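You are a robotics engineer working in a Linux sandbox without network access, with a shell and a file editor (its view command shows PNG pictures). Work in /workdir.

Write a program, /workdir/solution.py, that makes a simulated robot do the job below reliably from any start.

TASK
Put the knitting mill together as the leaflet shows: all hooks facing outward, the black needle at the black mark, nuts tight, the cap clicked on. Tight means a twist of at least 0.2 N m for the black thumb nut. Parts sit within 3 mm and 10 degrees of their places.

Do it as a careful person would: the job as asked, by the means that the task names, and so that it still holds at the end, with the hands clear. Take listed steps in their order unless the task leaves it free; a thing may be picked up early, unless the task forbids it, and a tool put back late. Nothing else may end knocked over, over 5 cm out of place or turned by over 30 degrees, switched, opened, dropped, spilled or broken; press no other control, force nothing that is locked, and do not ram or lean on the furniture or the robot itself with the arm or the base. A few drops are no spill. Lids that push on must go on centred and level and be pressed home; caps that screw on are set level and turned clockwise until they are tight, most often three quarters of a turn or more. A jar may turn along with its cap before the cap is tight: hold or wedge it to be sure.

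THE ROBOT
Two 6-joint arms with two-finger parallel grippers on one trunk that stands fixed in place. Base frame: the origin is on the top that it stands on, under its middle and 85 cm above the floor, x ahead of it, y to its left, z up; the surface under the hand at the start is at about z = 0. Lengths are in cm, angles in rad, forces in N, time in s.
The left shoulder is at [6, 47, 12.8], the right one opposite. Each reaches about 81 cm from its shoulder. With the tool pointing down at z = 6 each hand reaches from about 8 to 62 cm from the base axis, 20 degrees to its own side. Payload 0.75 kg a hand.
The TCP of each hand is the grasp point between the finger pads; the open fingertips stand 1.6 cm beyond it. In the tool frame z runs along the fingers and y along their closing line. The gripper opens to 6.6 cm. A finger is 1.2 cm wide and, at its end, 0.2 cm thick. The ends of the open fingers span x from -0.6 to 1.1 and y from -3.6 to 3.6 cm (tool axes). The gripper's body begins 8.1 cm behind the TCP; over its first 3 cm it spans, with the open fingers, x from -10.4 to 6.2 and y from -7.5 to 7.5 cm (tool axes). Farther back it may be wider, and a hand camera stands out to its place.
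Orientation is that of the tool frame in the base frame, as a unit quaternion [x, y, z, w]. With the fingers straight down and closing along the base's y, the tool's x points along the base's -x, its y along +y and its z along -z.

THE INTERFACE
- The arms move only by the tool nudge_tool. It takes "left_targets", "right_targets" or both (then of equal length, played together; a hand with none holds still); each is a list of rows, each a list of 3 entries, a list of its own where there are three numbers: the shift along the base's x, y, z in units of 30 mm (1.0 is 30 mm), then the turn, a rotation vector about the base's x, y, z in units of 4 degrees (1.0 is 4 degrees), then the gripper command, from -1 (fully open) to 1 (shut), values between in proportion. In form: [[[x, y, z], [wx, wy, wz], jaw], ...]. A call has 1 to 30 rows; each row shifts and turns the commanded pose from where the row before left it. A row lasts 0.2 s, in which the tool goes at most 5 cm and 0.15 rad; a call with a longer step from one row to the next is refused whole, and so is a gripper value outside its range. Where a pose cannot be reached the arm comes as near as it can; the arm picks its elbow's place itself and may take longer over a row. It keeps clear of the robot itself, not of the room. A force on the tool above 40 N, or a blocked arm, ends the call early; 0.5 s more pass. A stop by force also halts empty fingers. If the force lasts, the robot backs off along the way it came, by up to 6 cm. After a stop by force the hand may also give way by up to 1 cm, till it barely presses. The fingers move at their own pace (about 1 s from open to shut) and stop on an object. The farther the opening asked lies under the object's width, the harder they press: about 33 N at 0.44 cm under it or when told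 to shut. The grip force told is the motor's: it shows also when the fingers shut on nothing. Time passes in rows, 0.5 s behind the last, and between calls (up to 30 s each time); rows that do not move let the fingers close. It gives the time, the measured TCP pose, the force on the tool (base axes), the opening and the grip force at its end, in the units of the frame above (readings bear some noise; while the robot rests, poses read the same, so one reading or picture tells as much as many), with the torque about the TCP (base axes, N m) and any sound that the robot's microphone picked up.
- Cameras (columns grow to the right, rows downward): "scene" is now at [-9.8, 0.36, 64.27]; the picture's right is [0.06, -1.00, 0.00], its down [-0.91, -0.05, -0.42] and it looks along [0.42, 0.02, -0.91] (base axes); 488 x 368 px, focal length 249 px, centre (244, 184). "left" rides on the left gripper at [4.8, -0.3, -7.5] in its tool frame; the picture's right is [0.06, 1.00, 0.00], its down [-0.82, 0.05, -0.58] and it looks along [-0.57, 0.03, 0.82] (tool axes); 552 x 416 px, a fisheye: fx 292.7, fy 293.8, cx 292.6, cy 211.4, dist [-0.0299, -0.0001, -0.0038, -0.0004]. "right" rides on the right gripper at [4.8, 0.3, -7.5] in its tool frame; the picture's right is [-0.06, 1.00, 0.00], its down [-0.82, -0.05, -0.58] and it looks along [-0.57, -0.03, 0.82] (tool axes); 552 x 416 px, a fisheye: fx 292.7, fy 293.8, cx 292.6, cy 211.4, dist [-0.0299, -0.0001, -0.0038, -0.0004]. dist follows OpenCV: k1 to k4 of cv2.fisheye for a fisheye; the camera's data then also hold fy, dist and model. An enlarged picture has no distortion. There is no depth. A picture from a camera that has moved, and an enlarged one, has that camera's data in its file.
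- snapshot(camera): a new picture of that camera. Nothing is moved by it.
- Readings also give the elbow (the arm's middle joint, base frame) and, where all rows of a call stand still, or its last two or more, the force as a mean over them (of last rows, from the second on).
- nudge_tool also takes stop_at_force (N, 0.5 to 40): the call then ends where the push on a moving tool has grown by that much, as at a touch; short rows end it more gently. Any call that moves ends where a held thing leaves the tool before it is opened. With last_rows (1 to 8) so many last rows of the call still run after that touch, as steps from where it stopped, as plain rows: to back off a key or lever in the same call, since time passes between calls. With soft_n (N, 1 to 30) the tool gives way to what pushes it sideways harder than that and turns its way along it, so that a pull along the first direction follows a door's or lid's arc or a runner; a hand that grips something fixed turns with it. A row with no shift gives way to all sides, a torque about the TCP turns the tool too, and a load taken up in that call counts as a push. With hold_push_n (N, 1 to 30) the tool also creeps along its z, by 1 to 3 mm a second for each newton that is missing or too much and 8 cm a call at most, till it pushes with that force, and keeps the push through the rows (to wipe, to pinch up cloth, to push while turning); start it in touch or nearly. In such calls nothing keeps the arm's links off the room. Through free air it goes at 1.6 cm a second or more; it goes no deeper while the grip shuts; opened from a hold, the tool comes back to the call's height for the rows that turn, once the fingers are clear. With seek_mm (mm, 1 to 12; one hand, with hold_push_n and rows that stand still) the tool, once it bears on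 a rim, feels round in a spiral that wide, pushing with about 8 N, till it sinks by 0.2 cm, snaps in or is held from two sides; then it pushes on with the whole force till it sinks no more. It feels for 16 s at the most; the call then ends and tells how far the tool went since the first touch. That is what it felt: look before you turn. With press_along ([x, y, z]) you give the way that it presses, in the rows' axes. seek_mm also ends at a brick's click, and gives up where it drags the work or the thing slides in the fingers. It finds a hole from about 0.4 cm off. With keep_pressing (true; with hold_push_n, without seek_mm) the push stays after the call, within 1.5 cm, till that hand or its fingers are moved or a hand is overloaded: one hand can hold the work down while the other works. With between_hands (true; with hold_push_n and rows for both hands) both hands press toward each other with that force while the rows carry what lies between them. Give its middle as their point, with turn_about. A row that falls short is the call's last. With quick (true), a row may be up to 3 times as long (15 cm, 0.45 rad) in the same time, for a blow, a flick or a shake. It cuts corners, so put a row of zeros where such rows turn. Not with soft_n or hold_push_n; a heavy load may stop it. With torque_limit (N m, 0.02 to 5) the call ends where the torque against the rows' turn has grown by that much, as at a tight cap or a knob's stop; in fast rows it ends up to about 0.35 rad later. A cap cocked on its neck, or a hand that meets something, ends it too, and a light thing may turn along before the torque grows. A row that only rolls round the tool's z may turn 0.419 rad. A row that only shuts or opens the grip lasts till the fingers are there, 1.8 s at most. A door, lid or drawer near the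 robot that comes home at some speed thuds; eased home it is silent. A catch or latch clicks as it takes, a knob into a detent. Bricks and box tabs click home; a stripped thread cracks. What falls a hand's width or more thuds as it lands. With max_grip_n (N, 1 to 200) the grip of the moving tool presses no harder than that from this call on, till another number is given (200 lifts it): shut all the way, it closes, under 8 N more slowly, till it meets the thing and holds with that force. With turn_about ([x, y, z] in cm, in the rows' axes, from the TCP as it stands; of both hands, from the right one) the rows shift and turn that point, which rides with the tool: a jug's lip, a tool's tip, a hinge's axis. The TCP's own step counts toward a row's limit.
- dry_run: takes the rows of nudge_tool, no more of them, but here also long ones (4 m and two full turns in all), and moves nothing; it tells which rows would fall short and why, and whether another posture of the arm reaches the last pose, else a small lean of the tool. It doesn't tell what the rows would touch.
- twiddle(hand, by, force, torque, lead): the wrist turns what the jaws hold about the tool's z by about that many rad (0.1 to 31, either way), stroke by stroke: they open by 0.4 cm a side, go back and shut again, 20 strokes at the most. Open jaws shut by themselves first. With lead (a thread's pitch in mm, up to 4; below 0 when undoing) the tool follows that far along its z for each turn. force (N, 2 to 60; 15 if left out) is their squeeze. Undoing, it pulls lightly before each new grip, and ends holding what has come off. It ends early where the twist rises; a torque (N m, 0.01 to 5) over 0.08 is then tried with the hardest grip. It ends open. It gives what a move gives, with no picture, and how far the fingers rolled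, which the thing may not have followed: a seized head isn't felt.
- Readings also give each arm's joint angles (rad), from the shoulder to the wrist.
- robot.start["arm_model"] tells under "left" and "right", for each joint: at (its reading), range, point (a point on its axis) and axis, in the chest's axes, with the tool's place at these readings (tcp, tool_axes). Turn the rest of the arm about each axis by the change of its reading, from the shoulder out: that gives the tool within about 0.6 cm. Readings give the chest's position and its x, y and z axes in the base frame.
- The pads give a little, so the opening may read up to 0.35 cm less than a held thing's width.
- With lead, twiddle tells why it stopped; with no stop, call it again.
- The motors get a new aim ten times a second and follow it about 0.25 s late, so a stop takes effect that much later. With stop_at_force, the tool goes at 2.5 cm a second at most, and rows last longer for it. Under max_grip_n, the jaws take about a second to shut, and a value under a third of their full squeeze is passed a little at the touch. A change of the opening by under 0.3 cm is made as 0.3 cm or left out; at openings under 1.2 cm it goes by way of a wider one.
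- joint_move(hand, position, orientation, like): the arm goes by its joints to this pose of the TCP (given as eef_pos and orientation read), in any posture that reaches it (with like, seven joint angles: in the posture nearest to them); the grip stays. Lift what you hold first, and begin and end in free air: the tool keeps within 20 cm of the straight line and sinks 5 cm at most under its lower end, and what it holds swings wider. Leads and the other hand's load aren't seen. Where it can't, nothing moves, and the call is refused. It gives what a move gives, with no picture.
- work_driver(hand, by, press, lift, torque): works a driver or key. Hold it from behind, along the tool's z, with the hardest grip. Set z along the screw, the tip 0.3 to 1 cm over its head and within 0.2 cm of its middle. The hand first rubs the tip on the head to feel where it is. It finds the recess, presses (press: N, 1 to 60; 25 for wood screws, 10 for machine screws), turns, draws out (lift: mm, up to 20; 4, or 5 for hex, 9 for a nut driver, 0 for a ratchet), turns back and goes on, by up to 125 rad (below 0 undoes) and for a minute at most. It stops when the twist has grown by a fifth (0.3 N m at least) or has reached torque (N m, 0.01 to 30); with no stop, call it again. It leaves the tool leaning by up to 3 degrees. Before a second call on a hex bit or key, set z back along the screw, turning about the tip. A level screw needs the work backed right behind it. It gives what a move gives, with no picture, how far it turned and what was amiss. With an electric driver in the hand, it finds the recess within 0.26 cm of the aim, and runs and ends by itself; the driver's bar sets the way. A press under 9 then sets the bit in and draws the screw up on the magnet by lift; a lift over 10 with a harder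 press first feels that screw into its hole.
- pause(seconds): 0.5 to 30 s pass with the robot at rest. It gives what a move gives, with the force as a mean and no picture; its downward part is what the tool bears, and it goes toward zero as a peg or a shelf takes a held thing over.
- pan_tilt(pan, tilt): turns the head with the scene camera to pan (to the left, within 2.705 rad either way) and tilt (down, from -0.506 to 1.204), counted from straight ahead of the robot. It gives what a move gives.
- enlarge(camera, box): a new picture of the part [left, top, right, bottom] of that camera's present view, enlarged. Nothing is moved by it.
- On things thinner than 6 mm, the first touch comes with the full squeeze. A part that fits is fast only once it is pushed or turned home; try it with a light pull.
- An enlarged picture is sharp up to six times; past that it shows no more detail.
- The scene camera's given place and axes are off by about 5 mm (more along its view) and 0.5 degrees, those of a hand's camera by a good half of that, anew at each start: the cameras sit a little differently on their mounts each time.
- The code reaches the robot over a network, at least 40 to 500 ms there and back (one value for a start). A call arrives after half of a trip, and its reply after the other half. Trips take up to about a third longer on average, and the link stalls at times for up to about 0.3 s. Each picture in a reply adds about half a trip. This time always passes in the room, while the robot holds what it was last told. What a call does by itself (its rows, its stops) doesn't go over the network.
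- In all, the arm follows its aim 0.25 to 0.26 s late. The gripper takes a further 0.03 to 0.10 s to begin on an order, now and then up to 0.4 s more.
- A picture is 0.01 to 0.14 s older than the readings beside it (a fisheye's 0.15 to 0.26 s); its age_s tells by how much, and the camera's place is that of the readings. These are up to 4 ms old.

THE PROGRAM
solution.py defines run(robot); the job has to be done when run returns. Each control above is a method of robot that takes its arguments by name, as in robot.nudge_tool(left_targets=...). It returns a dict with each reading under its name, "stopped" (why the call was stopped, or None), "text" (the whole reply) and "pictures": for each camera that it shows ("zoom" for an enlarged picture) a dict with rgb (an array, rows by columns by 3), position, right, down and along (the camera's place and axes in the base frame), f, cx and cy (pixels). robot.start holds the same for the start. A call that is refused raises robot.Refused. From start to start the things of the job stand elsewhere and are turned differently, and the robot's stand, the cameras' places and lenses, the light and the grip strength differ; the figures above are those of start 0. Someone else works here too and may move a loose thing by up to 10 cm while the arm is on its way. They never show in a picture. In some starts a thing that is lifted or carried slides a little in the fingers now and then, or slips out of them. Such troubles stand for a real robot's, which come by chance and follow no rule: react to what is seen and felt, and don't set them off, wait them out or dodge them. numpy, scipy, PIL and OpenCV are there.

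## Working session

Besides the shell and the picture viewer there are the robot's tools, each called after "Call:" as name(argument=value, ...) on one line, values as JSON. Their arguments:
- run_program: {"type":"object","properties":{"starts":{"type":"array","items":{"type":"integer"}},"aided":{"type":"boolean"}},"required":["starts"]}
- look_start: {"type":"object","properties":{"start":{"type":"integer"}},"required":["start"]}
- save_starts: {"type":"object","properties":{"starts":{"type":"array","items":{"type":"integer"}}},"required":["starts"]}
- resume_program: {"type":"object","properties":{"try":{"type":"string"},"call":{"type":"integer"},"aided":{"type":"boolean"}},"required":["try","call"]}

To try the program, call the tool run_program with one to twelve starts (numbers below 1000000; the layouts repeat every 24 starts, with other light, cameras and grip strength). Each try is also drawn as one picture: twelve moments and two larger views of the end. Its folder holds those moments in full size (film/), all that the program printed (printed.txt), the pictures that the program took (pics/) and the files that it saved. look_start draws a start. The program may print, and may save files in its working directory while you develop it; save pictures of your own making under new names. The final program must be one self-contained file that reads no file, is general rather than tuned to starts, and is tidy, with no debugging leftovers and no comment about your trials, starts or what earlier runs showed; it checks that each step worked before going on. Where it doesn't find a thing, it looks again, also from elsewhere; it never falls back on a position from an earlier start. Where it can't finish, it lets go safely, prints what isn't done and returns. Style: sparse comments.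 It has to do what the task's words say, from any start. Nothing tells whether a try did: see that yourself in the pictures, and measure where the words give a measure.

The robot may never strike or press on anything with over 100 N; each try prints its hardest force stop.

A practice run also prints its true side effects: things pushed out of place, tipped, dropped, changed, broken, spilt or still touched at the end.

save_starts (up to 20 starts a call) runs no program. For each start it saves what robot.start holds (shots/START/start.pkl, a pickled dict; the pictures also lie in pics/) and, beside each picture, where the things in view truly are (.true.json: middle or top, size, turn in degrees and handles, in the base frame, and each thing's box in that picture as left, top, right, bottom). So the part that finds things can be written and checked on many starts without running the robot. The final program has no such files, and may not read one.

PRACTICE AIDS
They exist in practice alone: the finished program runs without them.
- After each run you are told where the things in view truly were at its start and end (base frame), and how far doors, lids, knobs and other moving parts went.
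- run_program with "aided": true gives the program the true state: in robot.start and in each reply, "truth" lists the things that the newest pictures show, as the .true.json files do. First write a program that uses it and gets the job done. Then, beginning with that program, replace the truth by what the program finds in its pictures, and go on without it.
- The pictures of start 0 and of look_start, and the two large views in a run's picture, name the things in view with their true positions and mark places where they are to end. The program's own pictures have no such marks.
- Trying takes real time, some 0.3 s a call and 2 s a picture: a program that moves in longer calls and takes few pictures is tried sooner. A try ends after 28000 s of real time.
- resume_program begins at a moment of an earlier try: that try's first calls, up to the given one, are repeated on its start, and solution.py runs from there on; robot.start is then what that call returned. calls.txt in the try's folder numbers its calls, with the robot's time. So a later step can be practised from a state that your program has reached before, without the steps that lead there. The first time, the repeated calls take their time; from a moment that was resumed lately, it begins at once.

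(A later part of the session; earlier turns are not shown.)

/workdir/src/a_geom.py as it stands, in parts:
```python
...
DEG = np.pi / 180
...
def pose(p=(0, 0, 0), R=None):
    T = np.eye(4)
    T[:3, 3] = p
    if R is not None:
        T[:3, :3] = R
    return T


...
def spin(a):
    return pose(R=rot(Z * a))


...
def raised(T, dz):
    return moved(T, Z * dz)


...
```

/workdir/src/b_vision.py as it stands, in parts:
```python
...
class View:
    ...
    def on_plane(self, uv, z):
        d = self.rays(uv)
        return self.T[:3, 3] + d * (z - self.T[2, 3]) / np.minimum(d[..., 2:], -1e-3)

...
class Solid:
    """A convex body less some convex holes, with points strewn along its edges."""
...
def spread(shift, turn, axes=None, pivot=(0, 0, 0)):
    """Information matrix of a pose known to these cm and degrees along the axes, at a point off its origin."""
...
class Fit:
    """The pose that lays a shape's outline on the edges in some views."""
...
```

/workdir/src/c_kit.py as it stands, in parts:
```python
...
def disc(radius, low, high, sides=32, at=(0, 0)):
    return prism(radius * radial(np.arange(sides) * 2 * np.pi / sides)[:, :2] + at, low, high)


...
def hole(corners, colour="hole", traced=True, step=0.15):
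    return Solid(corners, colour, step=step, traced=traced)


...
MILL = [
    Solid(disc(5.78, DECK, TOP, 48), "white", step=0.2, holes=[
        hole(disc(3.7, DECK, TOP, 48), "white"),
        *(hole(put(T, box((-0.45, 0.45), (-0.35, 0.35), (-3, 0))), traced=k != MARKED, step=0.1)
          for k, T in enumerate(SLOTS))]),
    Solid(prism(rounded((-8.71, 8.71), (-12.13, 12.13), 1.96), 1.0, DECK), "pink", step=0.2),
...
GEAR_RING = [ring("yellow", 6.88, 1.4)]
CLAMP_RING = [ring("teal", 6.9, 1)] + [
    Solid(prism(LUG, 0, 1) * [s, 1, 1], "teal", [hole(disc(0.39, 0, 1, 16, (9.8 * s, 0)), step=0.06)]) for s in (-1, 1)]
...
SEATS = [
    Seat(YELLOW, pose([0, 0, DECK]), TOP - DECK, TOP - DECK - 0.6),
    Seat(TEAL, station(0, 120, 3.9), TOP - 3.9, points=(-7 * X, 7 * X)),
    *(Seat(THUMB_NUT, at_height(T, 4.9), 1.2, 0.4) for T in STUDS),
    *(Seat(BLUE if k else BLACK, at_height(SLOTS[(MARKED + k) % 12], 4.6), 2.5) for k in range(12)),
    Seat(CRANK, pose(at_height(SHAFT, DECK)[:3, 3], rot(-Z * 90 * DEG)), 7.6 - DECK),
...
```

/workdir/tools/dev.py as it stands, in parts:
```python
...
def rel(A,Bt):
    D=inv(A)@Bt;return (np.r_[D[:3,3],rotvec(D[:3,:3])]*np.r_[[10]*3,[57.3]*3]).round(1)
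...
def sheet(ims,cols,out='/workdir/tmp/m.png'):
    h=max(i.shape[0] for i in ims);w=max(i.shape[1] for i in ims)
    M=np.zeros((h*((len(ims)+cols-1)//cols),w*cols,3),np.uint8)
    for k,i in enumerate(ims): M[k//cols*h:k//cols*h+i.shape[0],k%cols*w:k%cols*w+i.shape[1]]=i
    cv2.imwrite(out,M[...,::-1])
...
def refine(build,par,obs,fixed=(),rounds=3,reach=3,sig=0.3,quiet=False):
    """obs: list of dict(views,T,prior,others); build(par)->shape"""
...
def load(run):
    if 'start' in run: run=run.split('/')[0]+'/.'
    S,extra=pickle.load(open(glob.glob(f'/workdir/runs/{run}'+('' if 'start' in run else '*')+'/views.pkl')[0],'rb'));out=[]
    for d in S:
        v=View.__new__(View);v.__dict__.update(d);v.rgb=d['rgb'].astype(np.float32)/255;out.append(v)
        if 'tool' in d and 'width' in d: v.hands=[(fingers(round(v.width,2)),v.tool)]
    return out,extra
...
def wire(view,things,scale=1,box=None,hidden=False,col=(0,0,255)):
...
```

View /workdir/tmp/m.png

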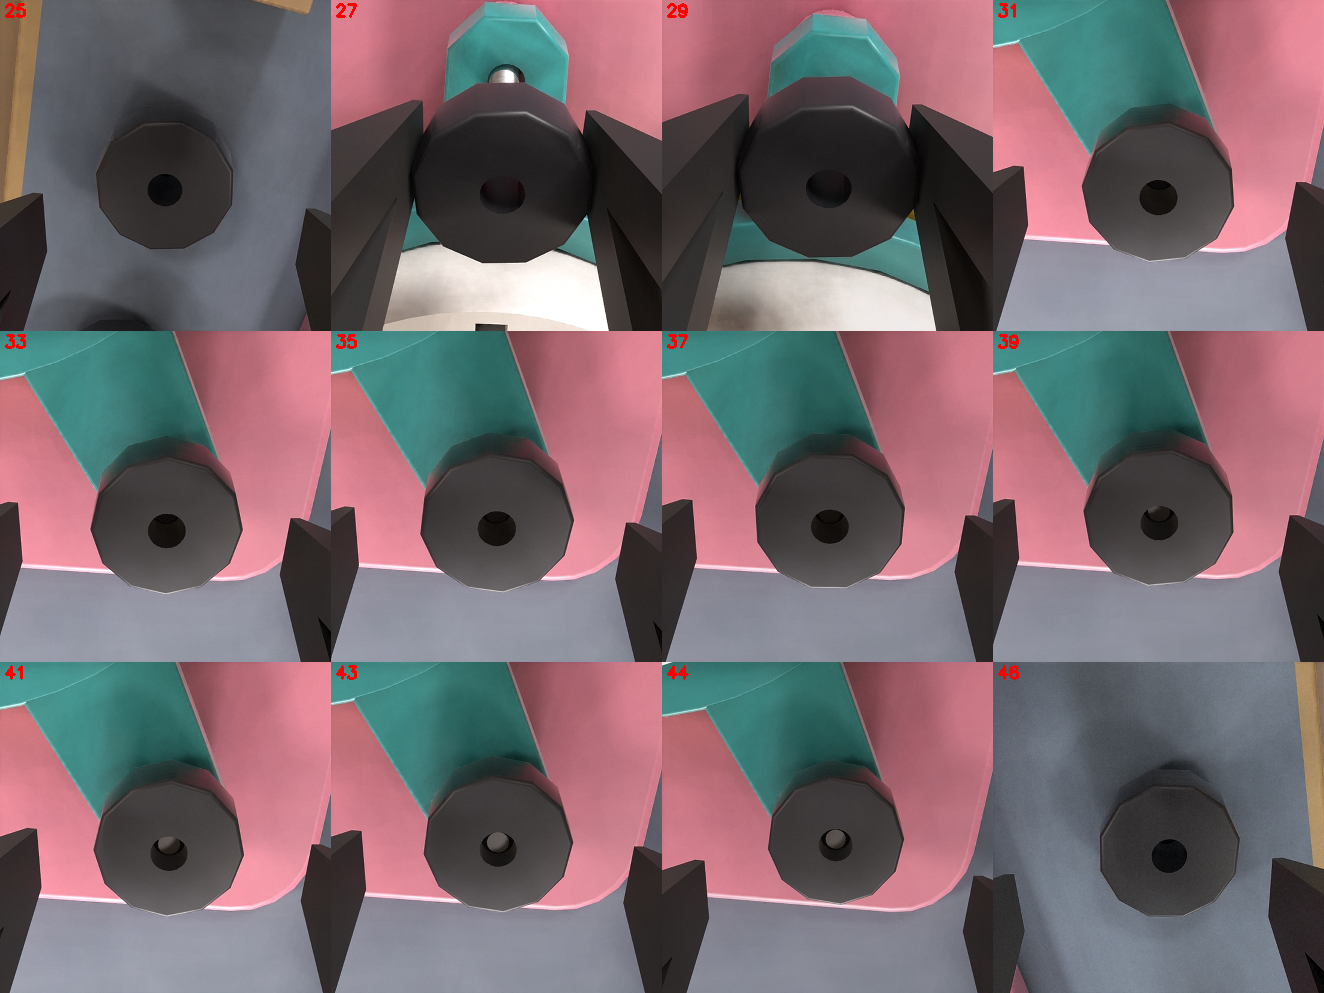

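```bash
cd /workdir && cat > tmp/nut.py <<'E'
exec(open('/workdir/tools/dev.py').read())
def build(p): return [Solid(disc(p['R'],p['lo'],1.5,12),'black',[hole(disc(p['r'],p['lo'],1.5,16),step=.05)],step=.06)]
par=dict(R=1.33,lo=.4,r=.335)
obs=[]
for run in ('019_start0','019_start5'):
    V,e=load(run);mill=e['mill'];k=-1;last=None
    for i,v in enumerate(V):
        if v.tag!='black thumb nut': continue
        tool=v.tool
        if v.width>3.7 and v.width<4.1 and tool[2,3]<8:   # on the board
            P=v.on_plane(v.c,1.8);k+=1;kind='board';T0=pose([*P[:2],.6]);prior=spread([.5,.5,.02],[.1,.1,30])
            T0=pose([*tool[:2,3],.6])
        elif v.width<3: continue
        else:
            kind='stud';w=V[i-1] if V[i-1].tag=='wide' else None
            if w is None: continue
            m=Fit([w],MILL,mill,spread(.4,1.5),[(CLAMP_RING,mill@SEATS[1].T),(GEAR_RING,mill@SEATS[0].T)],(9,6,4,2.5,2)).T
            T0=m@SEATS[2+k].T;prior=spread([.02,.02,.5],[.3,.3,30])
        best=max((Fit([v],build(par),T0,prior,(),(14,8,4,2.5,2),raised(T0,dz)@spin(a*DEG)) for a in (0,10,20) for dz in (0,.4)),key=lambda f:f.share)
        print(run,i,kind,'share %.2f'%best.share,'top z %.3f'%(best.T[2,3]+1.5-(T0[2,3]-4.9 if kind=='stud' else 0)),rel(T0,best.T))
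        if best.share>.4: obs.append(dict(views=[v],T=best.T,T0=T0@spin(rel(T0,best.T)[5]*DEG),prior=prior,kind=kind))
par=refine(build,par,[o for o in obs if o['kind']=='stud'])
ims=[wire(o['views'][0],[(build(par),o['T'])],.6) for o in obs[::3]][:8]
sheet(ims,4)
E
python3 tmp/nut.py
```

```text
019_start0 25 board share 0.33 top z 2.128 [-1.1 -1.   0.3  0.  -0.  29.7]
019_start0 31 stud share 0.36 top z 6.952 [-0.1 -0.1  5.5  0.1  0.1 26.4]
019_start0 33 stud share 0.37 top z 6.877 [-0.1  0.   4.8  0.   0.1  4.2]
019_start0 35 stud share 0.34 top z 6.782 [-0.1  0.   3.8 -0.1  0.2 10.4]
019_start0 37 stud share 0.32 top z 6.688 [-0.1 -0.   2.9 -0.   0.1 18.3]
019_start0 39 stud share 0.30 top z 6.597 [-0.1  0.   2.   0.   0.1 -4.1]
019_start0 41 stud share 0.35 top z 6.538 [-0.3  0.   1.4  0.   0.1  0.9]
019_start0 43 stud share 0.33 top z 6.451 [-0.2  0.2  0.5  0.1  0.2 10.3]
019_start0 46 board share 0.04 top z 2.097 [-1.6  0.2 -0.   0.  -0.  -0.2]
019_start0 52 stud share 0.34 top z 7.031 [ 0.2  0.   6.3 -0.1  0.2 28. ]
019_start0 54 stud share 0.37 top z 6.952 [ 0.3  0.   5.5 -0.2 -0.   4.8]
019_start0 56 stud share 0.31 top z 6.821 [ 0.3 -0.2  4.2  0.1  0.1 11.9]
019_start0 58 stud share 0.32 top z 6.709 [ 0.2 -0.4  3.1  0.1  0.2 18.9]
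019_start0 60 stud share 0.34 top z 6.671 [ 0.  -0.1  2.7 -0.1  0.  -0.4]
019_start0 62 stud share 0.33 top z 6.532 [-0.  -0.3  1.3  0.   0.1  6.2]
019_start0 64 stud share 0.35 top z 6.438 [-0.2 -0.4  0.4  0.1  0.1 13.8]
019_start5 25 board share 0.24 top z 2.122 [-1.5 -1.4  0.2 -0.  -0.  -0.1]
019_start5 31 stud share 0.26 top z 7.012 [-0.3 -0.1  6.1  0.1  0.1 -7.9]
019_start5 33 stud share 0.33 top z 6.919 [-0.2  0.1  5.2 -0.  -0.1 28.6]
019_start5 35 stud share 0.30 top z 6.812 [-0.2 -0.1  4.1 -0.1  0.   9.2]
019_start5 37 stud share 0.28 top z 6.723 [-0.2  0.1  3.2  0.1  0.2 15.1]
019_start5 39 stud share 0.29 top z 6.634 [-0.2  0.1  2.3  0.1  0.2 -7. ]
019_start5 41 stud share 0.33 top z 6.539 [-0.2  0.1  1.4  0.1  0.2 29.3]
019_start5 43 stud share 0.38 top z 6.476 [-0.3  0.1  0.8  0.1  0.2  7.7]
019_start5 46 board share 0.11 top z 2.094 [ 3.3  2.3 -0.1  0.   0.   0.1]
019_start5 52 stud share 0.37 top z 6.988 [ 0.  -0.1  5.9  0.2 -0.2 -2.3]
019_start5 54 stud share 0.39 top z 6.920 [-0.1 -0.   5.2  0.1 -0.3  4.9]
019_start5 56 stud share 0.36 top z 6.784 [-0.1 -0.3  3.8  0.2 -0.  11.9]
019_start5 58 stud share 0.34 top z 6.678 [-0.2 -0.2  2.8  0.1 -0.  18.1]
019_start5 60 stud share 0.34 top z 6.606 [-0.2 -0.3  2.1  0.1 -0.1 -4.7]
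019_start5 62 stud share 0.36 top z 6.532 [-0.6 -0.6  1.3  0.2 -0.3  1.5]
019_start5 64 stud share 0.36 top z 6.440 [-0.1 -0.2  0.4  0.2 -0.1 10. ]Traceback (most recent call last):
  File "/workdir/tmp/nut.py", line 22, in <module>
    par=refine(build,par,[o for o in obs if o['kind']=='stud'])
  File "<string>", line 71, in refine
ZeroDivisionError: division by zero
```

View /workdir/tmp/m.png

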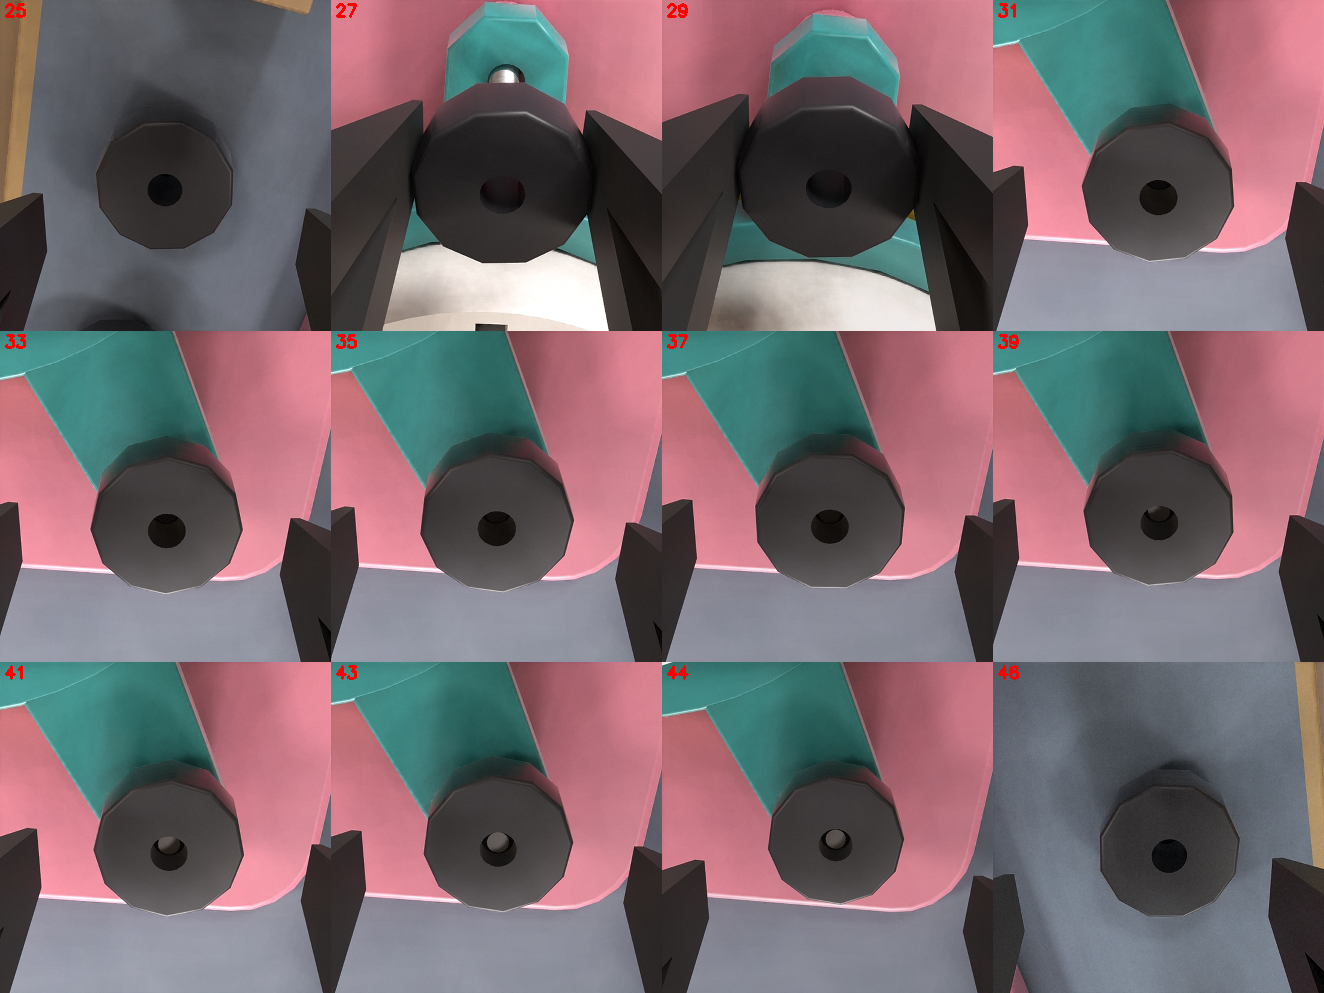

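```bash
cd /workdir && sed -i 's/if best.share>.4:/if best.share>.25:/; s/^        print(run,i,kind/        0 and print(run,i,kind/' tmp/nut.py && cat >> tmp/nut.py <<'E'
for o in obs[::3]: print(o['kind'],o['fit'].share if 'fit' in o else None,o['T'][2,3]+1.5)
E
python3 tmp/nut.py
```

```text
round 0 rms 0.530 bias px -0.11 step 0.035
round 1 rms 0.502 bias px -0.07 step 0.018
round 2 rms 0.493 bias px -0.07 step 0.011
R=1.335(1), lo=0.464(4), r=0.339(1)
board None 2.1280844823157716
stud 0.39853692656101036 6.759608971669301
stud 0.39049252571581766 6.492921840863639
stud 0.41219425273854454 6.87878324396516
stud 0.4036307631918842 6.6054418092300216
stud 0.33161118695118685 6.9752665051524465
stud 0.34800458866726464 6.706943104393965
stud 0.43175310017342555 6.441205749269077
stud 0.46685395108480543 6.78110987672899
stud 0.45648785661853897 6.535625645088201
```

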